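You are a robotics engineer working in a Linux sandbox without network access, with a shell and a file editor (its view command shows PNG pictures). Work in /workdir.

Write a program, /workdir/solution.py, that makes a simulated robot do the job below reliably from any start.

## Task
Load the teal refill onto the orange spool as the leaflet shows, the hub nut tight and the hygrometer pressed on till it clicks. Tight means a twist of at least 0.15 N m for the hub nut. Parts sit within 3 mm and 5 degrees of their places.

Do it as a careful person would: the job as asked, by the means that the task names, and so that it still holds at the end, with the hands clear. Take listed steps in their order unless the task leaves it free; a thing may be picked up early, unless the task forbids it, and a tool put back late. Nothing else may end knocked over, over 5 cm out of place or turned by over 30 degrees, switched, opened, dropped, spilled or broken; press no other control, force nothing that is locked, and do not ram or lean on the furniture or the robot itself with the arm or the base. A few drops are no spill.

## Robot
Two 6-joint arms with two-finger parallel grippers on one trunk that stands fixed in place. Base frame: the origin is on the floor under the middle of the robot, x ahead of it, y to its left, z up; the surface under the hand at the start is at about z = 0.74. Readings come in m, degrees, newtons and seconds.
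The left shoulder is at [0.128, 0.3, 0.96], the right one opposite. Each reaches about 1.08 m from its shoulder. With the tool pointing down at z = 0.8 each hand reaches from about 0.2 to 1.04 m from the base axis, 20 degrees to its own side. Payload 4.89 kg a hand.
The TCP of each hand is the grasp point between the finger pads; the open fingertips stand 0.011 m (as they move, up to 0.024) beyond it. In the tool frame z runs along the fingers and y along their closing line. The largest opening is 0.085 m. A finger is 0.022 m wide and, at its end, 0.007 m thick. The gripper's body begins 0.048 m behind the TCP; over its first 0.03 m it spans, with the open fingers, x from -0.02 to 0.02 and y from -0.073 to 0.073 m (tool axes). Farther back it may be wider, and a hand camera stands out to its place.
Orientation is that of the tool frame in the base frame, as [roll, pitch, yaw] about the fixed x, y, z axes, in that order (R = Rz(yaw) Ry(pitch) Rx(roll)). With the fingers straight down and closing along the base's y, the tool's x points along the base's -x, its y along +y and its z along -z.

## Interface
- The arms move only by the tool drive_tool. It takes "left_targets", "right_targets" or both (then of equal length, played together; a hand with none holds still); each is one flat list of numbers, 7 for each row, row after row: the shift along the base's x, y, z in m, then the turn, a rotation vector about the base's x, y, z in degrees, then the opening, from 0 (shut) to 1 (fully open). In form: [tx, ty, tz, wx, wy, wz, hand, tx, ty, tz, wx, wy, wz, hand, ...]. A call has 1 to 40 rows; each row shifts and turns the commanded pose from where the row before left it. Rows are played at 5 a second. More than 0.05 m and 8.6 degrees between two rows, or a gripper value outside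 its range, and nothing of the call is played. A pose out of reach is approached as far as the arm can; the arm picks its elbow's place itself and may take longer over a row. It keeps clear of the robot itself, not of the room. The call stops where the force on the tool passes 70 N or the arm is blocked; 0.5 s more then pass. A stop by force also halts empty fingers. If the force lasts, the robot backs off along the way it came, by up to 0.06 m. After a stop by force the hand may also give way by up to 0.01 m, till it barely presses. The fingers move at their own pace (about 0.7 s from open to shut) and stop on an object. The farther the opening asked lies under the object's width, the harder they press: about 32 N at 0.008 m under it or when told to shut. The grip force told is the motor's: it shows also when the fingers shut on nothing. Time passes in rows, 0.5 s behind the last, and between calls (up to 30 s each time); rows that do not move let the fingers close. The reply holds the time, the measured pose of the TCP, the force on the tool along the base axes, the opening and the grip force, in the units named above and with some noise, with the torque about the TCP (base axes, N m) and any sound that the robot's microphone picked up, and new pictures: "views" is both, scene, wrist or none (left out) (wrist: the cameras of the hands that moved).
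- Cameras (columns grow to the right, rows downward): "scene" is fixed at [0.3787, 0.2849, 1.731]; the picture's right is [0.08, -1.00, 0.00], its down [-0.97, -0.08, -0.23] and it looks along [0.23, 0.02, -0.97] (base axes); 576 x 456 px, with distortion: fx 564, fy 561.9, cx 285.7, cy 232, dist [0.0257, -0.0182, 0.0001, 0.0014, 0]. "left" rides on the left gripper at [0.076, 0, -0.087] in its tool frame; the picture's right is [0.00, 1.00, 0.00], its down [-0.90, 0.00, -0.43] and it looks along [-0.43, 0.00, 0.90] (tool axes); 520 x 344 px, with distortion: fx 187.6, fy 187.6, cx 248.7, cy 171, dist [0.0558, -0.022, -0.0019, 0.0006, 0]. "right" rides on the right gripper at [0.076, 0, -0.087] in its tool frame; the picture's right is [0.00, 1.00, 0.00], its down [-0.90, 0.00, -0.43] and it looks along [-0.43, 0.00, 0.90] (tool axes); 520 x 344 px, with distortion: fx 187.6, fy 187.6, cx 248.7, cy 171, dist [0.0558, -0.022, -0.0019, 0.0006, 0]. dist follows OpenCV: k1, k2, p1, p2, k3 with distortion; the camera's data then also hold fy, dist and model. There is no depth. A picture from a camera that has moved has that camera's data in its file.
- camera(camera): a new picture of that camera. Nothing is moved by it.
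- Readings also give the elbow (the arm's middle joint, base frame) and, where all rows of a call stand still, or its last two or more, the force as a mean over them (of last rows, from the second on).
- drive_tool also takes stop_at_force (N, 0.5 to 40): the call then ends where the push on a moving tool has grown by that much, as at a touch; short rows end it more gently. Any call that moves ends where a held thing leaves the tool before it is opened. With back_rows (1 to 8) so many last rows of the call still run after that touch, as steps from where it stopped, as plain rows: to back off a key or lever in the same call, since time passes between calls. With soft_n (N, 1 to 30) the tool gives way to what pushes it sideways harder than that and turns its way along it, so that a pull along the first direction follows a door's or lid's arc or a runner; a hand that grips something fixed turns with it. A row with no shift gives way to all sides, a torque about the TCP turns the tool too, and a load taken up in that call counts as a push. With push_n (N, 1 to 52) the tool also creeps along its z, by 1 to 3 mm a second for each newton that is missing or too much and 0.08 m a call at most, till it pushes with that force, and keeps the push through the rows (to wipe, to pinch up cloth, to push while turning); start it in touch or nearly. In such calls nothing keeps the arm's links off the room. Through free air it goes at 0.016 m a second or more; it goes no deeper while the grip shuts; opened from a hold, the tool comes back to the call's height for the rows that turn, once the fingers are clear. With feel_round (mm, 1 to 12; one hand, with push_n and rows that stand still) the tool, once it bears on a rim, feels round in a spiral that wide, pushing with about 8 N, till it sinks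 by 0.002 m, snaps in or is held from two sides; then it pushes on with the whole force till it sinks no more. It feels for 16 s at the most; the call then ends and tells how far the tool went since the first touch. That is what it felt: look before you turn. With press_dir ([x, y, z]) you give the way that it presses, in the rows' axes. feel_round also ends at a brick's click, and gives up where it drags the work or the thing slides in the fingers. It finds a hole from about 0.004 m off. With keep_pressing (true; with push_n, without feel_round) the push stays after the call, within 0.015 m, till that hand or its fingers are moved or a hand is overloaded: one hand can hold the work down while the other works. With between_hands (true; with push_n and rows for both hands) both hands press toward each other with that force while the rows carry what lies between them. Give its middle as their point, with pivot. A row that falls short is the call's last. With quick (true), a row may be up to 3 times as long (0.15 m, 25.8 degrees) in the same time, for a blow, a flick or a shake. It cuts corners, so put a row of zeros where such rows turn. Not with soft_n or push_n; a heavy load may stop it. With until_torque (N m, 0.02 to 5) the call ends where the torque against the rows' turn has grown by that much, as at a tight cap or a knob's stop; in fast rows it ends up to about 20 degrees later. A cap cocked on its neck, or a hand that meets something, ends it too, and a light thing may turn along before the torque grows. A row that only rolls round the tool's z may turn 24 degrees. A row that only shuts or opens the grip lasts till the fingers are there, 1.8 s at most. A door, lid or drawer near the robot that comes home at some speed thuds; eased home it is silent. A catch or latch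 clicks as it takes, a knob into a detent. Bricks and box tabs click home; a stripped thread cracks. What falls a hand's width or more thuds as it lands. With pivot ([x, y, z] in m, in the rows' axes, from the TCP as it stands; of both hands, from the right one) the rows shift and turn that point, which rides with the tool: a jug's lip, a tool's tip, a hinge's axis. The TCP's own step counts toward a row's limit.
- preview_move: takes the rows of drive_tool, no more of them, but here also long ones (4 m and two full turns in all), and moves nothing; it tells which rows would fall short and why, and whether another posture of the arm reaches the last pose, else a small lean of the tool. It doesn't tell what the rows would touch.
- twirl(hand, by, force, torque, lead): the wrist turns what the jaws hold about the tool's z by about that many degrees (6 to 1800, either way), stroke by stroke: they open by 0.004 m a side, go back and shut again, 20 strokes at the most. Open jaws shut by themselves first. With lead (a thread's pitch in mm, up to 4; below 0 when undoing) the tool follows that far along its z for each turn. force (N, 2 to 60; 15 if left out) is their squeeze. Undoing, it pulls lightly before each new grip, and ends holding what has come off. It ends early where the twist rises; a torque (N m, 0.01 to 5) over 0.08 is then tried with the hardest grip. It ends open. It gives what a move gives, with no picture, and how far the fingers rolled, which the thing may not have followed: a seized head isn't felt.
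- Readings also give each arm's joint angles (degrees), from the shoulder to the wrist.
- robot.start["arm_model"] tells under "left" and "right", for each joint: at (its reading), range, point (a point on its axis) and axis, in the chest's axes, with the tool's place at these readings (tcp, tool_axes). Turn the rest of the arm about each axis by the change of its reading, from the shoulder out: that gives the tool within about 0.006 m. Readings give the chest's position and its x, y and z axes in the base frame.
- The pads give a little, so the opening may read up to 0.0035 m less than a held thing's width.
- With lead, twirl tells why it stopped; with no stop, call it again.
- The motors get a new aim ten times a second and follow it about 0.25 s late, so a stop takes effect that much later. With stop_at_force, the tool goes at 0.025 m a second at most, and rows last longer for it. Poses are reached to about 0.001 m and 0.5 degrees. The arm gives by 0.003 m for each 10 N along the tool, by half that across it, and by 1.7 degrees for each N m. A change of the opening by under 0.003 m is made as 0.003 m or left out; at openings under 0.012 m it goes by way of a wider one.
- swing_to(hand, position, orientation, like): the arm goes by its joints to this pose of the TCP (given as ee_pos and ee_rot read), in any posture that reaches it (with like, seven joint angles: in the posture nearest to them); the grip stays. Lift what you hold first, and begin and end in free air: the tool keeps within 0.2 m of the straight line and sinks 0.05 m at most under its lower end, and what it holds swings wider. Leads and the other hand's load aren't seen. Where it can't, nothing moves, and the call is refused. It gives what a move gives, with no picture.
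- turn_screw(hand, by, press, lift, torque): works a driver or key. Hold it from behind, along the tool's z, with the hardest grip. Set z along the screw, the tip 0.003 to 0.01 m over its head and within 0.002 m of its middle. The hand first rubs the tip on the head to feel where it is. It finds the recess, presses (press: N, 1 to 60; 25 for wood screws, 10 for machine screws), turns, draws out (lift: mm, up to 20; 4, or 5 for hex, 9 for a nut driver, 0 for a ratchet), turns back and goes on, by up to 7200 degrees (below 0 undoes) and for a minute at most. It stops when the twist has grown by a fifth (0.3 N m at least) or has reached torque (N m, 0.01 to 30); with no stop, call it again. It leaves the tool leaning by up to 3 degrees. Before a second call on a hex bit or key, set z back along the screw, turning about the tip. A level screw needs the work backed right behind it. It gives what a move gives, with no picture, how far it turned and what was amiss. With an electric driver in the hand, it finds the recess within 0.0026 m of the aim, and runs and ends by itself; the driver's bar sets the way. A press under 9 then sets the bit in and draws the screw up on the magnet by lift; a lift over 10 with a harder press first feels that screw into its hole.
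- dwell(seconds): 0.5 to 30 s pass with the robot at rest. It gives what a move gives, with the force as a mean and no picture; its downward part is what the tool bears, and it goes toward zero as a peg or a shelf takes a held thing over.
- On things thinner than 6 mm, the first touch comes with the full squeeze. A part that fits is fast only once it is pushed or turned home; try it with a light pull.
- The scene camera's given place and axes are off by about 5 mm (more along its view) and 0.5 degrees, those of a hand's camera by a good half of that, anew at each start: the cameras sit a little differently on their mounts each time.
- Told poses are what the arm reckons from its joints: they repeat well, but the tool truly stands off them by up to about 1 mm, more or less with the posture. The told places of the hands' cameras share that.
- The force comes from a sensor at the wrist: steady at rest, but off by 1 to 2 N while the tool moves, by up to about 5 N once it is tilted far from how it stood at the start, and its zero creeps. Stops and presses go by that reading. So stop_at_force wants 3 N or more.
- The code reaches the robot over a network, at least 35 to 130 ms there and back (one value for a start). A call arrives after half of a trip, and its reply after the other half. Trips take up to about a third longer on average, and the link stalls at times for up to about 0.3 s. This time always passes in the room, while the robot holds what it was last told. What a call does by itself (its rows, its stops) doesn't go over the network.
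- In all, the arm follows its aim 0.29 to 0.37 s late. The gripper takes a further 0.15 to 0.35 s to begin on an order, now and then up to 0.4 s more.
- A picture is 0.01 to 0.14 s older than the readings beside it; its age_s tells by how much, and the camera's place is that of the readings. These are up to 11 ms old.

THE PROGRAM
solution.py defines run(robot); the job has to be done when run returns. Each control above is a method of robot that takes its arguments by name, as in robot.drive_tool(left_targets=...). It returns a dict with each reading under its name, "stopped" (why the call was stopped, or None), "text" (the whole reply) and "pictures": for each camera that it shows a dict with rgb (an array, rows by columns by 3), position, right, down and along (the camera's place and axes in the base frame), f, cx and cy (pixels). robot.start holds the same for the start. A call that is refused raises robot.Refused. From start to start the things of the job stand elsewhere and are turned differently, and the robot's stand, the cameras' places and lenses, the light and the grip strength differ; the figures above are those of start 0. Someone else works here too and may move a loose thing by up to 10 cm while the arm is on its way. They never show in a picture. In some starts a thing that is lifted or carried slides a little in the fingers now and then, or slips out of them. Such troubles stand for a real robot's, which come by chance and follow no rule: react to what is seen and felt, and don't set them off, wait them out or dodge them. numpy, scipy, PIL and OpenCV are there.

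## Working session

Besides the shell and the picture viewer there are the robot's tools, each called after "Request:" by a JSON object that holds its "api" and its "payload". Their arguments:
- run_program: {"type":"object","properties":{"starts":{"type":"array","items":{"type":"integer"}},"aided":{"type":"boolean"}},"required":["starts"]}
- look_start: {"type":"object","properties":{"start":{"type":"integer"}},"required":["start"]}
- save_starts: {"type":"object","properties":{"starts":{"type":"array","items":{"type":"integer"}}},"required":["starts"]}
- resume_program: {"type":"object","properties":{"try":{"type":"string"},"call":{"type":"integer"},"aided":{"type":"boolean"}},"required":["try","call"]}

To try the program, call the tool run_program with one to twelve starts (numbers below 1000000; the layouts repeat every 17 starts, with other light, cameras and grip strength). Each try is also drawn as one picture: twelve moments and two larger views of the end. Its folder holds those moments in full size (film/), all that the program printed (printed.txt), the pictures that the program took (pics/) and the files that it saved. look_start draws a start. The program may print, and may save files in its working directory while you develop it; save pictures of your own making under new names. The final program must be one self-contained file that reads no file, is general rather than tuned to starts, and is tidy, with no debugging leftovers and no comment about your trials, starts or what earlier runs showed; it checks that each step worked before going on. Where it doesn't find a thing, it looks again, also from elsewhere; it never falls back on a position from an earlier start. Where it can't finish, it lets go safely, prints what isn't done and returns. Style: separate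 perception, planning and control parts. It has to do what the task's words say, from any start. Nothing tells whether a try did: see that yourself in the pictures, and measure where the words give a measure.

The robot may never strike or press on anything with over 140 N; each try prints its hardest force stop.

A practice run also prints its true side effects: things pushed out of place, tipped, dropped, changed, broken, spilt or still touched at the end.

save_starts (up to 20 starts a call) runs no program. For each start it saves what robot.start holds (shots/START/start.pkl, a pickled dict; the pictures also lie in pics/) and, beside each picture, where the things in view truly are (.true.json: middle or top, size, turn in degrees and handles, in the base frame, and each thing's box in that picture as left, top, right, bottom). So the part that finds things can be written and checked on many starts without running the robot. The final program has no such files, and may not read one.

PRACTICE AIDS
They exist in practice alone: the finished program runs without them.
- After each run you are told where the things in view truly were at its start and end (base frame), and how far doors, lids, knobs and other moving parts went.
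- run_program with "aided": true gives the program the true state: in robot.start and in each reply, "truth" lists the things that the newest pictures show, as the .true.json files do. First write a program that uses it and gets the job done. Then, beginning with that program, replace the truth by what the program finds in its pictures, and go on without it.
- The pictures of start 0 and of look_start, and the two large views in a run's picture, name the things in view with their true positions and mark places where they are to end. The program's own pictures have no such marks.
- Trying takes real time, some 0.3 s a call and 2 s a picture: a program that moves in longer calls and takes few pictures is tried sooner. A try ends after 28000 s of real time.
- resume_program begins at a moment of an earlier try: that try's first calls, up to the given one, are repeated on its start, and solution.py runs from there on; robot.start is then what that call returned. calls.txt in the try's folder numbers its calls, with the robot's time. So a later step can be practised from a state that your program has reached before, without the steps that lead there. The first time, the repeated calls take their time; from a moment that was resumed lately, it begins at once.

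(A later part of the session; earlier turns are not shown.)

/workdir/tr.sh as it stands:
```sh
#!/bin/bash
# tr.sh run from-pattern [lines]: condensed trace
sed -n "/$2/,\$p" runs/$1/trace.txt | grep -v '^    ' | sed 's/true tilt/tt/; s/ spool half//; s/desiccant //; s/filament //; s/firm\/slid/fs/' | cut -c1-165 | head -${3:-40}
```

Request:
{"api": "run_program", "payload": {"starts": [57,64,53,66,63,68], "aided": true}}

```text
start 57: the program ran to its end; ended at 4175 s after 1117 calls; force stops 0; side effects: none; picture: runs/021_start57/film.png
truly, at the start (base frame, m): lower spool half middle [0.506, 0.336, 0.784], turned -85.0 degrees; filament refill middle [0.429, 0.494, 0.769], turned -107.0 degrees; upper spool half middle [0.625, 0.585, 0.759], turned -85.0 degrees; desiccant pod middle [0.705, 0.33, 0.791], turned -32.0 degrees; hub nut middle [0.615, 0.452, 0.755], turned -167.0 degrees; hygrometer middle [0.69, 0.415, 0.757], turned -93.0 degrees; extruder driver middle [0.578, 0.124, 0.766], turned -90.0 degrees; axis driver middle [0.52, 0.124, 0.766], turned 90.0 degrees; axis driver middle [0.636, 0.124, 0.766], turned -90.0 degrees; control board middle [0.526, -0.052, 0.776], turned -90.0 degrees; electronics board middle [0.568, -0.052, 0.749], turned -90.0 degrees; axis driver middle [0.578, 0.18, 0.766], turned 90.0 degrees; extruder driver middle [0.52, 0.18, 0.766], turned -90.0 degrees; fan bridge middle [0.65, -0.052, 0.755], turned -90.0 degrees; axis driver middle [0.636, 0.18, 0.766], turned -90.0 degrees; control board leaflet middle [0.802, -0.052, 0.873], turned -90.0 degrees
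truly, at the end (base frame, m): lower spool half middle [0.493, 0.325, 0.784], turned -170.0 degrees; filament refill middle [0.493, 0.325, 0.773], turned 166.0 degrees; upper spool half middle [0.492, 0.325, 0.798], turned 138.0 degrees; desiccant pod middle [0.706, 0.33, 0.791], turned -33.0 degrees; hub nut middle [0.493, 0.324, 0.815], turned 149.0 degrees; hygrometer middle [0.692, 0.415, 0.757], turned -93.0 degrees; spool board middle [0.563, 0.467, 0.744], turned -85.0 degrees; extruder driver middle [0.52, 0.18, 0.766], turned -90.0 degrees; computer module middle [0.51, -0.224, 0.765], turned -90.0 degrees; radio module middle [0.51, -0.298, 0.763], turned -90.0 degrees; axis driver middle [0.578, 0.18, 0.766], turned 90.0 degrees; blade fuse middle [0.57, -0.257, 0.761], turned -90.0 degrees; blade fuse middle [0.57, -0.202, 0.761], turned -90.0 degrees; axis driver middle [0.52, 0.124, 0.766], turned 90.0 degrees; axis driver middle [0.636, 0.18, 0.766], turned -90.0 degrees; blower middle [0.528, -0.397, 0.764], turned -90.0 degrees
DROP filament refill [0.488 0.494 0.906] ([0.462, 0.467, 0.769], 0)
mount the filament refill: injected
DROP upper spool half [0.501 0.334 0.846] ([0.506, 0.335, 0.798], 0)
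mount the upper spool half: injected
DROP hub nut [0.526 0.359 0.877] ([0.585, 0.424, 0.755], 180)
mount the hub nut: injected
could not mount the hub nut
Not done: hub nut, desiccant pod, hygrometer

start 64: the program ran to its end; ended at 1256 s after 509 calls; force stops 0; side effects: none; picture: runs/021_start64/film.png
truly, at the start (base frame, m): lower spool half middle [0.538, 0.256, 0.784], turned 4.0 degrees; filament refill middle [0.517, 0.437, 0.769], turned -69.0 degrees; upper spool half middle [0.696, 0.477, 0.759], turned -88.0 degrees; desiccant pod middle [0.706, 0.171, 0.791], turned 40.0 degrees; hub nut middle [0.721, 0.343, 0.755], turned -18.0 degrees; hygrometer middle [0.72, 0.261, 0.757], turned -88.0 degrees; axis driver middle [0.57, 0.024, 0.766], turned 90.0 degrees; extruder driver middle [0.57, 0.08, 0.766], turned -90.0 degrees; extruder driver middle [0.628, 0.024, 0.766], turned -90.0 degrees; axis driver middle [0.628, 0.08, 0.766], turned 90.0 degrees; axis driver middle [0.686, 0.024, 0.766], turned -90.0 degrees; axis driver middle [0.686, 0.08, 0.766], turned -90.0 degrees; control board middle [0.576, -0.152, 0.776], turned -90.0 degrees; electronics board middle [0.618, -0.152, 0.749], turned -90.0 degrees; fan bridge middle [0.7, -0.152, 0.755], turned -90.0 degrees; control board leaflet middle [0.852, -0.152, 0.873], turned -90.0 degrees
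truly, at the end (base frame, m): lower spool half middle [0.554, 0.237, 0.784], turned -3.0 degrees; filament refill middle [0.555, 0.237, 0.773], turned -41.0 degrees; upper spool half middle [0.555, 0.237, 0.798], turned -147.0 degrees; desiccant pod middle [0.555, 0.237, 0.795], turned 25.0 degrees; hub nut middle [0.554, 0.237, 0.815], turned -54.0 degrees; hygrometer middle [0.652, 0.297, 0.757], turned -12.0 degrees; spool board middle [0.625, 0.363, 0.744], turned -88.0 degrees; extruder driver middle [0.57, 0.08, 0.766], turned -90.0 degrees; axis driver middle [0.628, 0.08, 0.766], turned 90.0 degrees; computer module middle [0.56, -0.324, 0.765], turned -90.0 degrees; axis driver middle [0.686, 0.08, 0.766], turned -90.0 degrees; axis driver middle [0.57, 0.024, 0.766], turned 90.0 degrees; extruder driver middle [0.628, 0.024, 0.766], turned -90.0 degrees; control board middle [0.576, -0.152, 0.776], turned -90.0 degrees; radio module middle [0.56, -0.398, 0.763], turned -90.0 degrees; blade fuse middle [0.62, -0.302, 0.761], turned -90.0 degrees
mount the filament refill: stopped in row 4 (left hand): the held thing left the tool; the commanded pose is now the measured one
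DROP filament refill [0.538 0.288 0.956] ([0.54, 0.321, 0.775], 5)
mount the filament refill: injected
DROP upper spool half [0.657 0.446 0.888] ([0.694, 0.477, 0.759], 0)
mount the upper spool half: injected
DROP hub nut [0.588 0.255 0.877] ([0.619, 0.275, 0.775], 54)
mount the hub nut: injected
DROP desiccant pod [0.684 0.185 0.941] ([0.707, 0.171, 0.791], 0)
mount the desiccant pod: injected
DROP hygrometer [0.544 0.284 0.9  ] ([0.652, 0.297, 0.757], 180)
mount the hygrometer: injected
mount the hygrometer: the fingers did not get round the hygrometer
mount the hygrometer: the hygrometer is out of reach
mount the hygrometer: the fingers did not get round the hygrometer
mount the hygrometer: the hygrometer has moved
mount the hygrometer: the fingers did not get round the hygrometer
mount the hygrometer: the fingers did not get round the hygrometer
mount the hygrometer: the hygrometer has moved
mount the hygrometer: the fingers did not get round the hygrometer
mount the hygrometer: the fingers did not get round the hygrometer
mount the hygrometer: the fingers did not get round the hygrometer
mount the hygrometer: the fingers did not get round the hygrometer
mount the hygrometer: the fingers did not get round the hygrometer
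mount the hygrometer: the hygrometer slipped out
could not mount the hygrometer
Not done: hygrometer

start 53: the program ran to its end; ended at 4204 s after 1155 calls; force stops 0; side effects: none; picture: runs/021_start53/film.png
truly, at the start (base frame, m): lower spool half middle [0.459, 0.259, 0.784], turned -106.0 degrees; filament refill middle [0.473, 0.454, 0.769], turned 114.0 degrees; upper spool half middle [0.677, 0.482, 0.759], turned -90.0 degrees; desiccant pod middle [0.575, 0.222, 0.791], turned 3.0 degrees; hub nut middle [0.675, 0.348, 0.755], turned -90.0 degrees; hygrometer middle [0.688, 0.161, 0.756], turned 97.0 degrees; extruder driver middle [0.578, 0.024, 0.766], turned -90.0 degrees; axis driver middle [0.52, 0.024, 0.766], turned 90.0 degrees; axis driver middle [0.578, 0.08, 0.766], turned 90.0 degrees; extruder driver middle [0.52, 0.08, 0.766], turned -90.0 degrees; axis driver middle [0.636, 0.024, 0.766], turned -90.0 degrees; axis driver middle [0.636, 0.08, 0.766], turned -90.0 degrees; control board middle [0.526, -0.152, 0.776], turned -90.0 degrees; electronics board middle [0.568, -0.152, 0.749], turned -90.0 degrees; fan bridge middle [0.65, -0.152, 0.755], turned -90.0 degrees; control board leaflet middle [0.802, -0.152, 0.873], turned -90.0 degrees
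truly, at the end (base frame, m): lower spool half middle [0.499, 0.272, 0.784], turned 180.0 degrees; filament refill middle [0.5, 0.272, 0.773], turned 64.0 degrees; upper spool half middle [0.499, 0.273, 0.798], turned -160.0 degrees; desiccant pod middle [0.577, 0.222, 0.791], turned 2.0 degrees; hub nut middle [0.499, 0.272, 0.815], turned -27.0 degrees; hygrometer middle [0.691, 0.145, 0.752], turned 97.0 degrees; spool board middle [0.606, 0.37, 0.744], turned -90.0 degrees; extruder driver middle [0.52, 0.08, 0.766], turned -90.0 degrees; computer module middle [0.51, -0.324, 0.765], turned -90.0 degrees; axis driver middle [0.578, 0.08, 0.766], turned 90.0 degrees; blade fuse middle [0.57, -0.302, 0.761], turned -90.0 degrees; control board middle [0.526, -0.152, 0.776], turned -90.0 degrees; axis driver middle [0.636, 0.08, 0.766], turned -90.0 degrees; radio module middle [0.51, -0.398, 0.763], turned -90.0 degrees; blade fuse middle [0.57, -0.357, 0.761], turned -90.0 degrees; axis driver middle [0.52, 0.024, 0.766], turned 90.0 degrees
DROP filament refill [0.493 0.345 0.906] ([0.496, 0.379, 0.774], 5)
mount the filament refill: injected
DROP upper spool half [0.49  0.286 0.862] ([0.477, 0.396, 0.78], 22)
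mount the upper spool half: injected
DROP hub nut [0.544 0.289 0.877] ([0.647, 0.321, 0.755], 180)
mount the hub nut: injected
could not mount the hub nut
Not done: hub nut, desiccant pod, hygrometer

start 66: the program ran to its end; ended at 940 s after 409 calls; force stops 0; side effects: none; picture: runs/021_start66/film.png
truly, at the start (base frame, m): lower spool half middle [0.532, 0.269, 0.784], turned -86.0 degrees; filament refill middle [0.507, 0.464, 0.769], turned -110.0 degrees; upper spool half middle [0.727, 0.482, 0.759], turned -90.0 degrees; desiccant pod middle [0.737, 0.168, 0.791], turned 154.0 degrees; hub nut middle [0.725, 0.348, 0.755], turned -90.0 degrees; hygrometer middle [0.776, 0.279, 0.757], turned -59.0 degrees; axis driver middle [0.57, 0.024, 0.766], turned 90.0 degrees; extruder driver middle [0.628, 0.024, 0.766], turned -90.0 degrees; extruder driver middle [0.57, 0.08, 0.766], turned -90.0 degrees; axis driver middle [0.628, 0.08, 0.766], turned 90.0 degrees; axis driver middle [0.686, 0.024, 0.766], turned -90.0 degrees; axis driver middle [0.686, 0.08, 0.766], turned -90.0 degrees; control board middle [0.576, -0.152, 0.776], turned -90.0 degrees; electronics board middle [0.618, -0.152, 0.749], turned -90.0 degrees; fan bridge middle [0.7, -0.152, 0.755], turned -90.0 degrees; control board leaflet middle [0.852, -0.152, 0.873], turned -90.0 degrees
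truly, at the end (base frame, m): lower spool half middle [0.538, 0.267, 0.784], turned -87.0 degrees; filament refill middle [0.539, 0.267, 0.773], turned -103.0 degrees; upper spool half middle [0.539, 0.267, 0.798], turned 165.0 degrees; desiccant pod middle [0.539, 0.267, 0.795], turned 101.0 degrees; hub nut middle [0.538, 0.267, 0.815], turned -66.0 degrees; hygrometer middle [0.539, 0.267, 0.839], turned -46.0 degrees; spool board middle [0.654, 0.37, 0.744], turned -90.0 degrees; extruder driver middle [0.57, 0.08, 0.766], turned -90.0 degrees; axis driver middle [0.628, 0.08, 0.766], turned 90.0 degrees; computer module middle [0.56, -0.324, 0.765], turned -90.0 degrees; axis driver middle [0.686, 0.08, 0.766], turned -90.0 degrees; axis driver middle [0.57, 0.024, 0.766], turned 90.0 degrees; extruder driver middle [0.628, 0.024, 0.766], turned -90.0 degrees; control board middle [0.576, -0.152, 0.776], turned -90.0 degrees; radio module middle [0.56, -0.398, 0.763], turned -90.0 degrees; blade fuse middle [0.62, -0.302, 0.761], turned -90.0 degrees
DROP filament refill [0.529 0.404 0.902] ([0.522, 0.447, 0.769], 0)
mount the filament refill: injected
DROP upper spool half [0.645 0.44  0.891] ([0.702, 0.469, 0.759], 0)
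mount the upper spool half: injected
DROP hub nut [0.496 0.233 0.879] ([0.514, 0.24, 0.816], 30)
mount the hub nut: injected
DROP desiccant pod [0.532 0.318 0.946] ([0.588, 0.356, 0.788], 131)
mount the desiccant pod: injected
mount the desiccant pod: the desiccant pod cannot be mounted as it is held
mount the desiccant pod: the desiccant pod cannot be mounted as it is held
mount the desiccant pod: the desiccant pod cannot be mounted as it is held
DROP hygrometer [0.751 0.284 0.881] ([0.776, 0.28, 0.757], 0)
mount the hygrometer: injected
could not mount the hygrometer
Not done: hygrometer

start 63: the program ran to its end; ended at 1515 s after 658 calls; force stops 0; side effects: none; picture: runs/021_start63/film.png
truly, at the start (base frame, m): lower spool half middle [0.671, 0.223, 0.784], turned -4.0 degrees; filament refill middle [0.659, 0.409, 0.769], turned -93.0 degrees; upper spool half middle [0.829, 0.482, 0.759], turned -90.0 degrees; desiccant pod middle [0.886, 0.192, 0.791], turned -14.0 degrees; hub nut middle [0.827, 0.348, 0.755], turned -90.0 degrees; hygrometer middle [0.861, 0.274, 0.757], turned 37.0 degrees; axis driver middle [0.67, 0.024, 0.766], turned 90.0 degrees; extruder driver middle [0.67, 0.08, 0.766], turned -90.0 degrees; extruder driver middle [0.728, 0.024, 0.766], turned -90.0 degrees; control board middle [0.676, -0.152, 0.776], turned -90.0 degrees; axis driver middle [0.728, 0.08, 0.766], turned 90.0 degrees; electronics board middle [0.718, -0.152, 0.749], turned -90.0 degrees; axis driver middle [0.786, 0.024, 0.766], turned -90.0 degrees; axis driver middle [0.786, 0.08, 0.766], turned -90.0 degrees; fan bridge middle [0.8, -0.152, 0.755], turned -90.0 degrees; spool board middle [0.755, 0.369, 0.744], turned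 -90.0 degrees
truly, at the end (base frame, m): lower spool half middle [0.671, 0.233, 0.784], turned -10.0 degrees; filament refill middle [0.671, 0.233, 0.773], turned -118.0 degrees; upper spool half middle [0.671, 0.233, 0.798], turned -117.0 degrees; desiccant pod middle [0.671, 0.232, 0.795], turned 148.0 degrees; hub nut middle [0.671, 0.233, 0.815], turned -47.0 degrees; hygrometer middle [0.782, 0.304, 0.757], turned 54.0 degrees; spool board middle [0.756, 0.369, 0.744], turned -90.0 degrees; extruder driver middle [0.67, 0.08, 0.766], turned -90.0 degrees; axis driver middle [0.728, 0.08, 0.766], turned 90.0 degrees; axis driver middle [0.786, 0.08, 0.766], turned -90.0 degrees; axis driver middle [0.67, 0.024, 0.766], turned 90.0 degrees; extruder driver middle [0.728, 0.024, 0.766], turned -90.0 degrees; axis driver middle [0.786, 0.024, 0.766], turned -90.0 degrees; computer module middle [0.66, -0.324, 0.765], turned -90.0 degrees; spool leaflet middle [1.022, 0.37, 0.873], turned -90.0 degrees; radio module middle [0.66, -0.398, 0.763], turned -90.0 degrees
DROP filament refill [0.673 0.28  0.906] ([0.672, 0.355, 0.771], 2)
mount the filament refill: injected
DROP upper spool half [0.676 0.226 0.887] ([0.712, 0.338, 0.778], 20)
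mount the upper spool half: injected
DROP hub nut [0.631 0.195 0.881] ([0.654, 0.207, 0.817], 33)
mount the hub nut: injected
mount the hub nut: the fingers did not get round the hub nut
DROP desiccant pod [0.777 0.234 0.943] ([0.857, 0.124, 0.755], 90)
mount the desiccant pod: injected
mount the desiccant pod: stopped in row 6 (left hand): the held thing left the tool; the commanded pose is now the measured one
mount the desiccant pod: stopped in row 7 (left hand): the held thing left the tool; the commanded pose is now the measured one
DROP hygrometer [0.77  0.275 0.89 ] ([0.782, 0.304, 0.757], 180)
mount the hygrometer: injected
mount the hygrometer: the fingers did not get round the hygrometer
mount the hygrometer: the hygrometer is not in sight
mount the hygrometer: the hygrometer has moved
mount the hygrometer: the fingers did not get round the hygrometer
mount the hygrometer: the fingers did not get round the hygrometer
mount the hygrometer: the fingers did not get round the hygrometer
mount the hygrometer: the hygrometer has moved
mount the hygrometer: the hygrometer is not in sight
mount the hygrometer: the hygrometer has moved
mount the hygrometer: the hygrometer is not in sight
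mount the hygrometer: the fingers did not get round the hygrometer
mount the hygrometer: the fingers did not get round the hygrometer
mount the hygrometer: the fingers did not get round the hygrometer
could not mount the hygrometer
Not done: hygrometer

start 68: the program ran to its end; ended at 1259 s after 517 calls; force stops 1, the hardest at 95 N; side effects: none; picture: runs/021_start68/film.png
truly, at the start (base frame, m): lower spool half middle [0.586, 0.221, 0.784], turned 91.0 degrees; filament refill middle [0.479, 0.409, 0.767], turned -12.0 degrees; upper spool half middle [0.727, 0.482, 0.759], turned -90.0 degrees; desiccant pod middle [0.779, 0.101, 0.755], turned -179.0 degrees; hub nut middle [0.725, 0.348, 0.755], turned -90.0 degrees; hygrometer middle [0.787, 0.346, 0.757], turned -178.0 degrees; axis driver middle [0.57, 0.024, 0.766], turned 90.0 degrees; extruder driver middle [0.628, 0.024, 0.766], turned -90.0 degrees; extruder driver middle [0.57, 0.08, 0.766], turned -90.0 degrees; axis driver middle [0.628, 0.08, 0.766], turned 90.0 degrees; axis driver middle [0.686, 0.024, 0.766], turned -90.0 degrees; axis driver middle [0.686, 0.08, 0.766], turned -90.0 degrees; control board middle [0.576, -0.152, 0.776], turned -90.0 degrees; electronics board middle [0.618, -0.152, 0.749], turned -90.0 degrees; fan bridge middle [0.7, -0.152, 0.755], turned -90.0 degrees; control board leaflet middle [0.852, -0.152, 0.873], turned -90.0 degrees
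truly, at the end (base frame, m): lower spool half middle [0.655, 0.377, 0.784], turned -16.0 degrees; filament refill middle [0.655, 0.376, 0.773], turned -122.0 degrees; upper spool half middle [0.655, 0.376, 0.798], turned 92.0 degrees; desiccant pod middle [0.655, 0.377, 0.795], turned 176.0 degrees; hub nut middle [0.655, 0.377, 0.815], turned 174.0 degrees; hygrometer middle [0.569, 0.311, 0.769], turned -165.0 degrees; spool board middle [0.653, 0.37, 0.744], turned -90.0 degrees; extruder driver middle [0.57, 0.08, 0.766], turned -90.0 degrees; axis driver middle [0.628, 0.08, 0.766], turned 90.0 degrees; computer module middle [0.56, -0.324, 0.765], turned -90.0 degrees; axis driver middle [0.686, 0.08, 0.766], turned -90.0 degrees; axis driver middle [0.57, 0.024, 0.766], turned 90.0 degrees; extruder driver middle [0.628, 0.024, 0.766], turned -90.0 degrees; control board middle [0.576, -0.152, 0.776], turned -90.0 degrees; radio module middle [0.56, -0.398, 0.763], turned -90.0 degrees; blade fuse middle [0.62, -0.302, 0.761], turned -90.0 degrees
mount the filament refill: the filament refill has moved
DROP filament refill [0.512 0.384 0.903] ([0.394, 0.397, 0.76], 0)
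mount the filament refill: injected
mount the upper spool half: stopped in row 5 (left hand): the held thing left the tool; the commanded pose is now the measured one
DROP upper spool half [0.723 0.478 0.89 ] ([0.726, 0.482, 0.759], 0)
mount the upper spool half: injected
DROP hub nut [0.58  0.219 0.879] ([0.61, 0.245, 0.816], 31)
mount the hub nut: injected
DROP desiccant pod [0.707 0.272 0.883] ([0.728, 0.226, 0.764], 90)
mount the desiccant pod: injected
mount the desiccant pod: stopped in row 9 (left hand): the held thing left the tool; the commanded pose is now the measured one
mount the desiccant pod: stopped in row 6 (left hand): the held thing left the tool; the commanded pose is now the measured one
DROP hygrometer [0.587 0.225 0.871] ([0.569, 0.3, 0.769], 122)
mount the hygrometer: injected
mount the hygrometer: the hygrometer has moved
mount the hygrometer: the hygrometer is not in sight
mount the hygrometer: the spool is not in sight
mount the hygrometer: the spool is not in sight
mount the hygrometer: stopped in row 18 (left hand): the force on the tool passed its limit at 95 N (the readings are from after the stop); the commanded pose is now the measured one
mount the hygrometer: the hygrometer is not in sight
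mount the hygrometer: the fingers did not get round the hygrometer
mount the hygrometer: the fingers did not get round the hygrometer
mount the hygrometer: the fingers did not get round the hygrometer
mount the hygrometer: the fingers did not get round the hygrometer
mount the hygrometer: the hygrometer is out of reach
mount the hygrometer: the fingers did not get round the hygrometer
mount the hygrometer: the hygrometer is out of reach
could not mount the hygrometer
Not done: hygrometer
```

```bash
cd /workdir; ./tr.sh 021_start57 "DROP hub" 16 | cut -c1-135; echo; ./tr.sh 021_start66 "DROP desi" 14| cut -c1-135; echo; ./tr.sh 021_start68 "DROP hygro" 26| cut -c1-135; grep -n -B7 "passed its limit" runs/021_start68/trace.txt | cut -c1-130
```

```text
DROP hub nut
[32] locate hub nut q0.03 n162 c[0.5283 0.3567 0.8026] tilt 0.0 yaw 84 | ERR [-56.7 -67.3  47.6] tt 180 yaw 28.0
[32] near hub nut q0.67 n106 c[0.5843 0.4234 0.7549] tilt 0.0 yaw -0 | ERR [-0.7 -0.6 -0.1] tt 180 yaw 28.0
[34] locate hub nut q0.76 n279 c[0.5839 0.4233 0.7549] tilt 0.0 yaw -0 | ERR [-1.1 -0.7 -0.1] tt 180 yaw 28.0
grasp [0.5839 0.4233 0.7713] y10 l0 o0.079 c0.01
[36] held hub nut q0.67 n173 c[0.4676 0.302  0.8643] tilt 0.1 yaw 123 vs exp [-0.1  0.4  0.1] 0.2 fs 0.67/0.69 | ERR [-0.4 -0.   0.3] t
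[36] spool lower q0.71 n276 c[0.5056 0.3347 0.7845] tilt 0.0 yaw -12 | ERR [-0.4 -0.3  0.5] tt 0 yaw -85.0
release [0.5062 0.3338 0.8305] y133 l0 o0.075 c0.00
[37] held hub nut q0.54 n170 c[0.5045 0.3351 0.8338] tilt 0.1 yaw 123 vs exp [-0.2  0.1  0. ] 0.0 fs 0.54/0.59 | ERR [-0.5  0.1 -0.2] t
[37] spool lower q0.70 n551 c[0.5056 0.3347 0.7845] tilt 0.0 yaw -13 | ERR [-0.4 -0.3  0.5] tt 0 yaw -85.0
release [0.5063 0.3337 0.8305] y132 l0 o0.075 c0.00
lower 0.3 
stroke -178 False T0.06 z -0.9 0.0 
stroke -185 True T0.12 z -1.1 0.0 
stroke -9 False T0.12 z -0.4 0.0 
stroke -46 True T0.12 z -0.4 0.0 

DROP pod
[49] locate pod q0.02 n109 c[0.5339 0.3182 0.8387] tilt 0.0 yaw -0 | ERR [-54.1 -37.8  50.7] tt 131 yaw 152.0
[49] near pod q0.53 n96 c[0.5891 0.3577 0.7845] tilt 49.1 yaw -67 | ERR [ 1.1  1.7 -3.5] tt 131 yaw 152.0
[51] locate pod q0.67 n282 c[0.5872 0.3568 0.7884] tilt 48.0 yaw -96 | ERR [-0.8  0.8  0.4] tt 131 yaw 152.0
[53] locate pod q0.56 n559 c[0.5873 0.3567 0.7878] tilt 48.2 yaw -97 | ERR [-0.7  0.7 -0.2] tt 131 yaw 152.0
grasp [0.5722 0.3289 0.823 ] y54 l33 o0.054 c0.34
[55] held pod q0.33 n125 c[0.5303 0.3192 0.9131] tilt 2.0 yaw -150 vs exp [-1.6  0.4 12.2] 1.9 fs 0.00/0.33 | ERR [-1.7  1.2 12.1] tt 1
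[55] spool lower q0.34 n275 c[0.5339 0.2692 0.7845] tilt 0.0 yaw -15 | ERR [0.9 1.2 0.5] tt 0 yaw -87.0
release 
release [0.6763 0.3694 0.8254] y-0 l17 o0.050 c0.00
[56] held pod q0.37 n125 c[0.668  0.3702 0.8174] tilt 0.0 yaw -150 vs exp [-0.3  0.   1.3] 0.2 fs 0.11/0.37 | ERR [-2.   0.2 13.4] tt 1
release [0.6765 0.3694 0.8241] y-0 l17 o0.050 c0.00
[58] locate pod q0.60 n124 c[0.6686 0.3695 0.791 ] tilt 0.0 yaw -150 | ERR [-1.4  0.5 -0. ] tt 180 yaw 100.0
grasp [0.6686 0.3695 0.836 ] y-0 l0 o0.054 c0.00

DROP hygrometer
[96] seated hygrometer q0.16 n94 c[0.5867 0.2249 0.8376] tilt 0.0 yaw 3 vs exp [-0.5 -0.7 -1.3] 0.0 | ERR [ 17.7 -75.1  68.6] tt 122 ya
[98] locate hygrometer q0.43 n53 c[0.5912 0.2251 0.8321] tilt 19.4 yaw -2 | ERR [ 22.2 -74.9  63.1] tt 122 yaw -171.0
[100] locate hygrometer q0.48 n47 c[0.5919 0.2244 0.829 ] tilt 23.1 yaw 1 | ERR [ 22.9 -75.6  60. ] tt 122 yaw -171.0
grasp [0.5881 0.2288 0.8468] y-39 l18 o0.063 c0.16
[103] seated hygrometer q0.34 n28 c[0.5918 0.223  0.8248] tilt 0.0 yaw 61 vs exp [  4.7  -2.4 -14.1] 0.0 | ERR [ 22.8 -77.   55.8] tt 1
[105] locate hygrometer q0.12 n126 c[0.5896 0.222  0.8388] tilt 0.0 yaw 67 | ERR [ 20.6 -78.   69.8] tt 122 yaw -171.0
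[105] near hygrometer q0.32 n56 c[0.5869 0.2315 0.8393] tilt 31.4 yaw -10 | ERR [ 17.9 -68.5  70.3] tt 122 yaw -171.0
[107] locate hygrometer q0.29 n75 c[0.5915 0.2301 0.836 ] tilt 71.0 yaw 16 | ERR [ 22.5 -69.9  67. ] tt 122 yaw -171.0
[107] near hygrometer q0.34 n55 c[0.5863 0.23   0.8386] tilt 32.9 yaw -8 | ERR [ 17.3 -70.   69.6] tt 122 yaw -171.0
[109] locate hygrometer q0.28 n119 c[0.5873 0.2327 0.8354] tilt 72.1 yaw 81 | ERR [ 18.3 -67.3  66.4] tt 122 yaw -171.0
[109] near hygrometer q0.32 n52 c[0.5872 0.2295 0.8371] tilt 33.3 yaw -9 | ERR [ 18.2 -70.5  68.1] tt 122 yaw -171.0
[111] locate hygrometer q0.30 n37 c[0.5914 0.2254 0.8299] tilt 58.9 yaw -50 | ERR [ 22.4 -74.6  60.9] tt 122 yaw -171.0
[111] near hygrometer q0.31 n49 c[0.5878 0.2201 0.8327] tilt 34.1 yaw 5 | ERR [ 18.8 -79.9  63.7] tt 122 yaw -171.0
[113] seated hygrometer q0.25 n47 c[0.5888 0.2228 0.8329] tilt 34.0 yaw 42 vs exp [ 1.7 -2.8 -6. ] 34.0 | ERR [ 19.8 -77.2  63.9] tt 12
[115] locate hygrometer q0.45 n46 c[0.5913 0.2245 0.8285] tilt 9.6 yaw 7 | ERR [ 22.3 -75.5  59.5] tt 122 yaw -171.0
[117] locate hygrometer q0.39 n50 c[0.5938 0.2259 0.8246] tilt 21.5 yaw 7 | ERR [ 24.8 -74.1  55.6] tt 122 yaw -171.0
grasp [0.5901 0.2221 0.8425] y28 l17 o0.063 c0.20
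[119] held hygrometer q0.19 n118 c[0.587  0.2765 0.8766] tilt 8.4 yaw -26 vs exp [-5.5  1.  -6.2] 8.3 fs 0.07/0.19 | ERR [ 18.  -34.5 1
[126] held hygrometer q0.19 n120 c[0.5859 0.2763 0.8819] tilt 10.8 yaw -26 vs exp [-7.3  0.7 -1. ] 10.9 fs 0.07/0.19 | ERR [ 16.9 -34.7
release [0.6556 0.3657 0.7761] y-60 l5 o0.059 c0.00
[134] locate hygrometer q0.03 n185 c[0.6517 0.3723 0.7569] tilt 0.0 yaw -40 | ERR [ 82.7  61.3 -12.1] tt 90 yaw -165.0
[134] near hygrometer q0.22 n102 c[0.6679 0.4083 0.7584] tilt 31.6 yaw 26 | ERR [ 98.9  97.3 -10.6] tt 90 yaw -165.0
[136] locate hygrometer q0.07 n188 c[0.6707 0.4048 0.7569] tilt 0.0 yaw 3 | ERR [101.7  93.8 -12.1] tt 90 yaw -165.0
[136] near hygrometer q0.32 n85 c[0.5669 0.3031 0.7598] tilt 22.3 yaw -65 | ERR [-2.1 -7.9 -9.2] tt 90 yaw -165.0
[138] locate hygrometer q0.24 n177 c[0.5702 0.3079 0.7628] tilt 21.6 yaw 104 | ERR [ 1.2 -3.1 -6.2] tt 90 yaw -165.0
367-    927.6 l [0.6186, 0.1049, 0.9894] y-0 l0.1 F [-0.2, 0.1, -3.7] T -0.02 w 0.0411 38.1 
368-    934.4 l [0.5001, 0.3105, 0.9891] y60 l0.1 F [0.2, -0.5, -3.6] T -0.02 w 0.0411 38.9 
369-    941.1 l [0.7069, 0.1917, 0.9895] y60 l0.1 F [-0.4, 0.3, -3.8] T -0.04 w 0.0411 38.3 
370-    949.5 l [0.7066, 0.2587, 0.9896] y-60 l0.4 F [-0.4, 0.3, -4.0] T -0.03 w 0.0411 38.9 
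371-    956.4 l [0.4999, 0.1406, 0.989] y-60 l0.0 F [0.6, 0.1, -3.8] T -0.02 w 0.0411 38.6 
372-    960.7 l [0.4999, 0.1394, 0.9907] y-60 l0.0 F [0.3, 0.2, -3.9] T -0.03 w 0.0411 38.5 {'stop_at_force': 15.0}
373-release [0.6556 0.3657 0.7761] y-60 l5 o0.059 c0.00
374:    965.0 l [0.6592, 0.3683, 0.8453] y-60 l4.6 F [-0.8, 0.3, 8.4] T -0.05 w 0.0304 38.2  stopped in row 18 (left hand): the fo
```

```bash
cd /workdir && ./tr.sh 021_start68 "DROP desi" 18 | cut -c1-135; ./tr.sh 021_start63 "DROP desi" 16 | cut -c1-135;  grep -n -B3 "left the tool" runs/021_start6[38]/trace.txt | cut -c18-140
```

```text
DROP pod
[63] locate pod q0.20 n261 c[0.7101 0.2671 0.7646] tilt 92.7 yaw -97 | ERR [-17.9  41.1   0.6] tt 90 yaw -157.0
[63] near pod q0.83 n129 c[0.7275 0.2266 0.7636] tilt 91.0 yaw -64 | ERR [-0.5  0.6 -0.4] tt 90 yaw -157.0
[65] locate pod q0.88 n261 c[0.7277 0.2271 0.7643] tilt 90.0 yaw -67 | ERR [-0.3  1.1  0.3] tt 90 yaw -157.0
[67] locate pod q0.83 n515 c[0.7278 0.227  0.7642] tilt 90.0 yaw -67 | ERR [-0.2  1.   0.2] tt 90 yaw -157.0
grasp [0.7458 0.185  0.7783] y-67 l45 o0.054 c4.04
grasp [0.7223 0.2399 0.7792] y-67 l0 o0.054 c0.07
release [0.6571 0.3799 0.7793] y-30 l0 o0.050 c0.07
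[69] held pod q0.74 n114 c[0.6701 0.3731 0.789 ] tilt 90.0 yaw -30 vs exp [ 1.5 -0.6  0.1] 0.1 fs 0.74/0.84 | ERR [0.1 0.1 0. ] tt 90 y
release [0.6556 0.3804 0.7793] y-30 l0 o0.050 c0.00
[71] locate pod q0.88 n257 c[0.6673 0.374  0.7642] tilt 90.0 yaw -30 | ERR [-0.7  1.   0.2] tt 90 yaw -120.0
[73] locate pod q0.84 n507 c[0.6675 0.3738 0.7642] tilt 90.0 yaw -30 | ERR [-0.5  0.8  0.2] tt 90 yaw -120.0
grasp [0.7071 0.3509 0.7783] y-30 l45 o0.054 c1.03
[76] locate pod q0.08 n253 c[0.6517 0.3624 0.7643] tilt 90.0 yaw -29 | ERR [ -8.3 -13.6   0.3] tt 90 yaw -120.0
[76] near pod q0.92 n122 c[0.6593 0.3766 0.7643] tilt 90.0 yaw -30 | ERR [-0.7  0.6  0.3] tt 90 yaw -120.0
[78] locate pod q0.90 n255 c[0.6594 0.3767 0.7643] tilt 90.0 yaw -30 | ERR [-0.6  0.7  0.3] tt 90 yaw -120.0
[80] locate pod q0.84 n508 c[0.6596 0.3766 0.7642] tilt 90.0 yaw -30 | ERR [-0.4  0.6  0.2] tt 90 yaw -120.0
grasp [0.6993 0.3537 0.7784] y-30 l45 o0.054 c0.76
DROP pod
[59] locate pod q0.00 n118 c[0.7745 0.2337 0.791 ] tilt 0.0 yaw 3 | ERR [-82.5 109.7  36. ] tt 90 yaw 36.0
[59] near pod q0.39 n79 c[0.8386 0.1372 0.7889] tilt 24.2 yaw -6 | ERR [-18.4  13.2  33.9] tt 90 yaw 36.0
[61] locate pod q0.27 n273 c[0.8469 0.1305 0.7801] tilt 39.1 yaw 4 | ERR [-10.1   6.5  25.1] tt 90 yaw 36.0
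[61] near pod q0.67 n109 c[0.8571 0.1233 0.754 ] tilt 90.8 yaw 159 | ERR [ 0.1 -0.7 -1. ] tt 90 yaw 36.0
[63] locate pod q0.62 n246 c[0.857  0.1233 0.7553] tilt 90.0 yaw 126 | ERR [-0.  -0.7  0.3] tt 90 yaw 36.0
[65] locate pod q0.61 n482 c[0.8568 0.1233 0.7553] tilt 90.0 yaw 126 | ERR [-0.2 -0.7  0.3] tt 90 yaw 36.0
grasp 
grasp [0.8634 0.114  0.7701] y-54 l10 o0.054 c0.73
release [0.7782 0.368  0.779 ] y-0 l10 o0.050 c0.11
[67] held pod q0.83 n125 c[0.7589 0.3674 0.7897] tilt 90.5 yaw -180 vs exp [-7.6 -0.6  0.5] 0.3 fs 0.16/0.83 | ERR [-7.1 -0.6  0.7] tt 
release [0.7859 0.3686 0.7783] y-0 l10 o0.050 c0.00
[69] locate pod q0.76 n213 c[0.7732 0.369  0.7643] tilt 90.0 yaw -180 | ERR [ 0.2 -1.   0.3] tt 90 yaw 90.0
[71] locate pod q0.63 n466 c[0.7728 0.3691 0.7644] tilt 90.0 yaw -180 | ERR [-0.2 -0.9  0.4] tt 90 yaw 90.0
grasp [0.727  0.3691 0.7785] y0 l45 o0.054 c0.54
[74] locate pod q0.12 n263 c[0.769  0.3728 0.7643] tilt 90.0 yaw -179 | ERR [40.  -0.2  0.3] tt 90 yaw 91.0
trace.txt-234-    589.1 l [0.728, 0.3692, 0.7784] y1 l45.2 F [1.5, 0.3, 1.3] T -0.05 w 0.0549 0.0 {'stop_at_force': 4.0}
trace.txt-235-    590.7 l [0.728, 0.3692, 0.7785] y0 l45.3 F [1.6, 0.1, 1.2] T -0.06 w 0.0308 38.5 
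trace.txt-236-    592.8 l [0.7277, 0.3692, 0.7982] y0 l45.2 F [1.6, 0.5, 0.3] T -0.08 w 0.0308 38.6 
trace.txt:237:    594.4 l [0.7279, 0.3692, 0.9256] y0 l45.2 F [1.9, -0.4, 1.0] T 0.02 w 0.0 30.1  stopped in row 6 (left ha

trace.txt-291-    719.4 l [0.7998, 0.2977, 0.8093] y-56 l46.0 F [-1.0, -0.1, 0.2] T -0.1 w 0.0542 0.1 
trace.txt-292-    722.6 l [0.7877, 0.3277, 0.7781] y-55 l46.0 F [-1.5, 0.1, 0.0] T -0.13 w 0.0542 0.0 {'stop_at_force': 4.0
trace.txt-293-    724.3 l [0.7877, 0.3276, 0.7782] y-55 l46.0 F [-1.4, -0.2, 0.0] T -0.15 w 0.0308 38.7 
trace.txt:294:    726.2 l [0.7886, 0.3273, 0.8023] y-55 l46.2 F [-2.0, 0.6, 6.8] T -0.09 w 0.0 29.3  stopped in row 7 (left

trace.txt-74-    205.4 l [0.7153, 0.4604, 0.8232] y62 l25.1 F [-0.2, 0.8, -0.2] T -0.02 w 0.0783 0.1 
trace.txt-75-    208.7 l [0.7235, 0.4776, 0.7824] y63 l25.1 F [-0.3, 0.3, -0.5] T -0.01 w 0.0783 0.1 {'stop_at_force': 4.0}
trace.txt-76-    210.9 l [0.7234, 0.4775, 0.7827] y62 l25.1 F [-0.8, 0.7, -0.4] T -0.04 w 0.0537 38.4 
trace.txt:77:    212.3 l [0.723, 0.4771, 0.8] y62 l25.1 F [-0.2, 0.4, -0.8] T -0.03 w 0.0332 1.9  stopped in row 5 (left ha

trace.txt-241-    603.8 l [0.7078, 0.3516, 0.7779] y-30 l45.0 F [0.6, -0.6, 1.9] T 0.02 w 0.0543 0.0 {'stop_at_force': 4.0}
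trace.txt-242-    605.4 l [0.7078, 0.3515, 0.7778] y-30 l45.0 F [0.9, -0.5, 1.9] T 0.03 w 0.0299 38.5 
trace.txt-243-    607.5 l [0.7077, 0.3514, 0.7982] y-30 l44.9 F [0.5, -1.0, 0.7] T -0.04 w 0.0299 39.4 
trace.txt:244:    609.8 l [0.6867, 0.3392, 0.9428] y-25 l32.6 F [0.7, -0.5, 1.3] T 0.01 w 0.0 28.5  heard: thud stopped in 

trace.txt-259-    648.5 l [0.6997, 0.3533, 0.7789] y-30 l44.9 F [0.6, -0.8, 2.1] T 0.0 w 0.0543 0.1 {'stop_at_force': 4.0}
trace.txt-260-    650.1 l [0.6994, 0.3537, 0.7781] y-30 l45.1 F [1.0, -1.0, 2.1] T 0.02 w 0.0304 38.6 
trace.txt-261-    652.2 l [0.6998, 0.3535, 0.7986] y-30 l45.0 F [0.7, -1.1, 0.9] T -0.05 w 0.0304 38.7 
trace.txt:262:    653.9 l [0.6997, 0.3533, 0.9382] y-30 l44.8 F [0.3, -0.9, 1.9] T -0.04 w 0.0 28.4  heard: thud stopped in
```

```bash
cd /workdir && ./build.sh && wc -l src/*.py solution.py && cat build.sh && ls && ls tries 2>/dev/null | tail
```

```text
   273 src/a_geometry.py
   142 src/b_view.py
   230 src/c_fit.py
   326 src/d_find.py
   328 src/e_plan.py
   105 src/f_control.py
   442 src/g_job.py
    33 src/z_dev.py
  1879 solution.py
  3758 total
#!/bin/bash
cd /workdir; cat src/*.py > lib.py
if [ "$1" = final ]; then grep -v '#DEV' lib.py > solution.py; elif [ -n "$1" ]; then cat lib.py $1 > solution.py; else cp lib.py solution.py; fi
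base.py
build.sh
dev.py
e1.py
e5.py
e6.py
e7.py
e8.py
e9.py
ed.py
ex.py
inject.py
last.sh
lib.py
pics
runs
shots
sm.sh
solution.py
src
start0
t1.py
t10.py
t11.py
t12.py
t13.py
t14.py
t15.py
t16.py
t17.py
t18.py
t19.py
t2.py
t20.py
t21.py
t22.py
t23.py
t24.py
t25.py
t26.py
t27.py
t28.py
t29.py
t3.py
t30.py
t31.py
t32.py
t4.py
t5.py
t6.py
t7.py
t8.py
t9.py
tr.sh
v
vis.py
```

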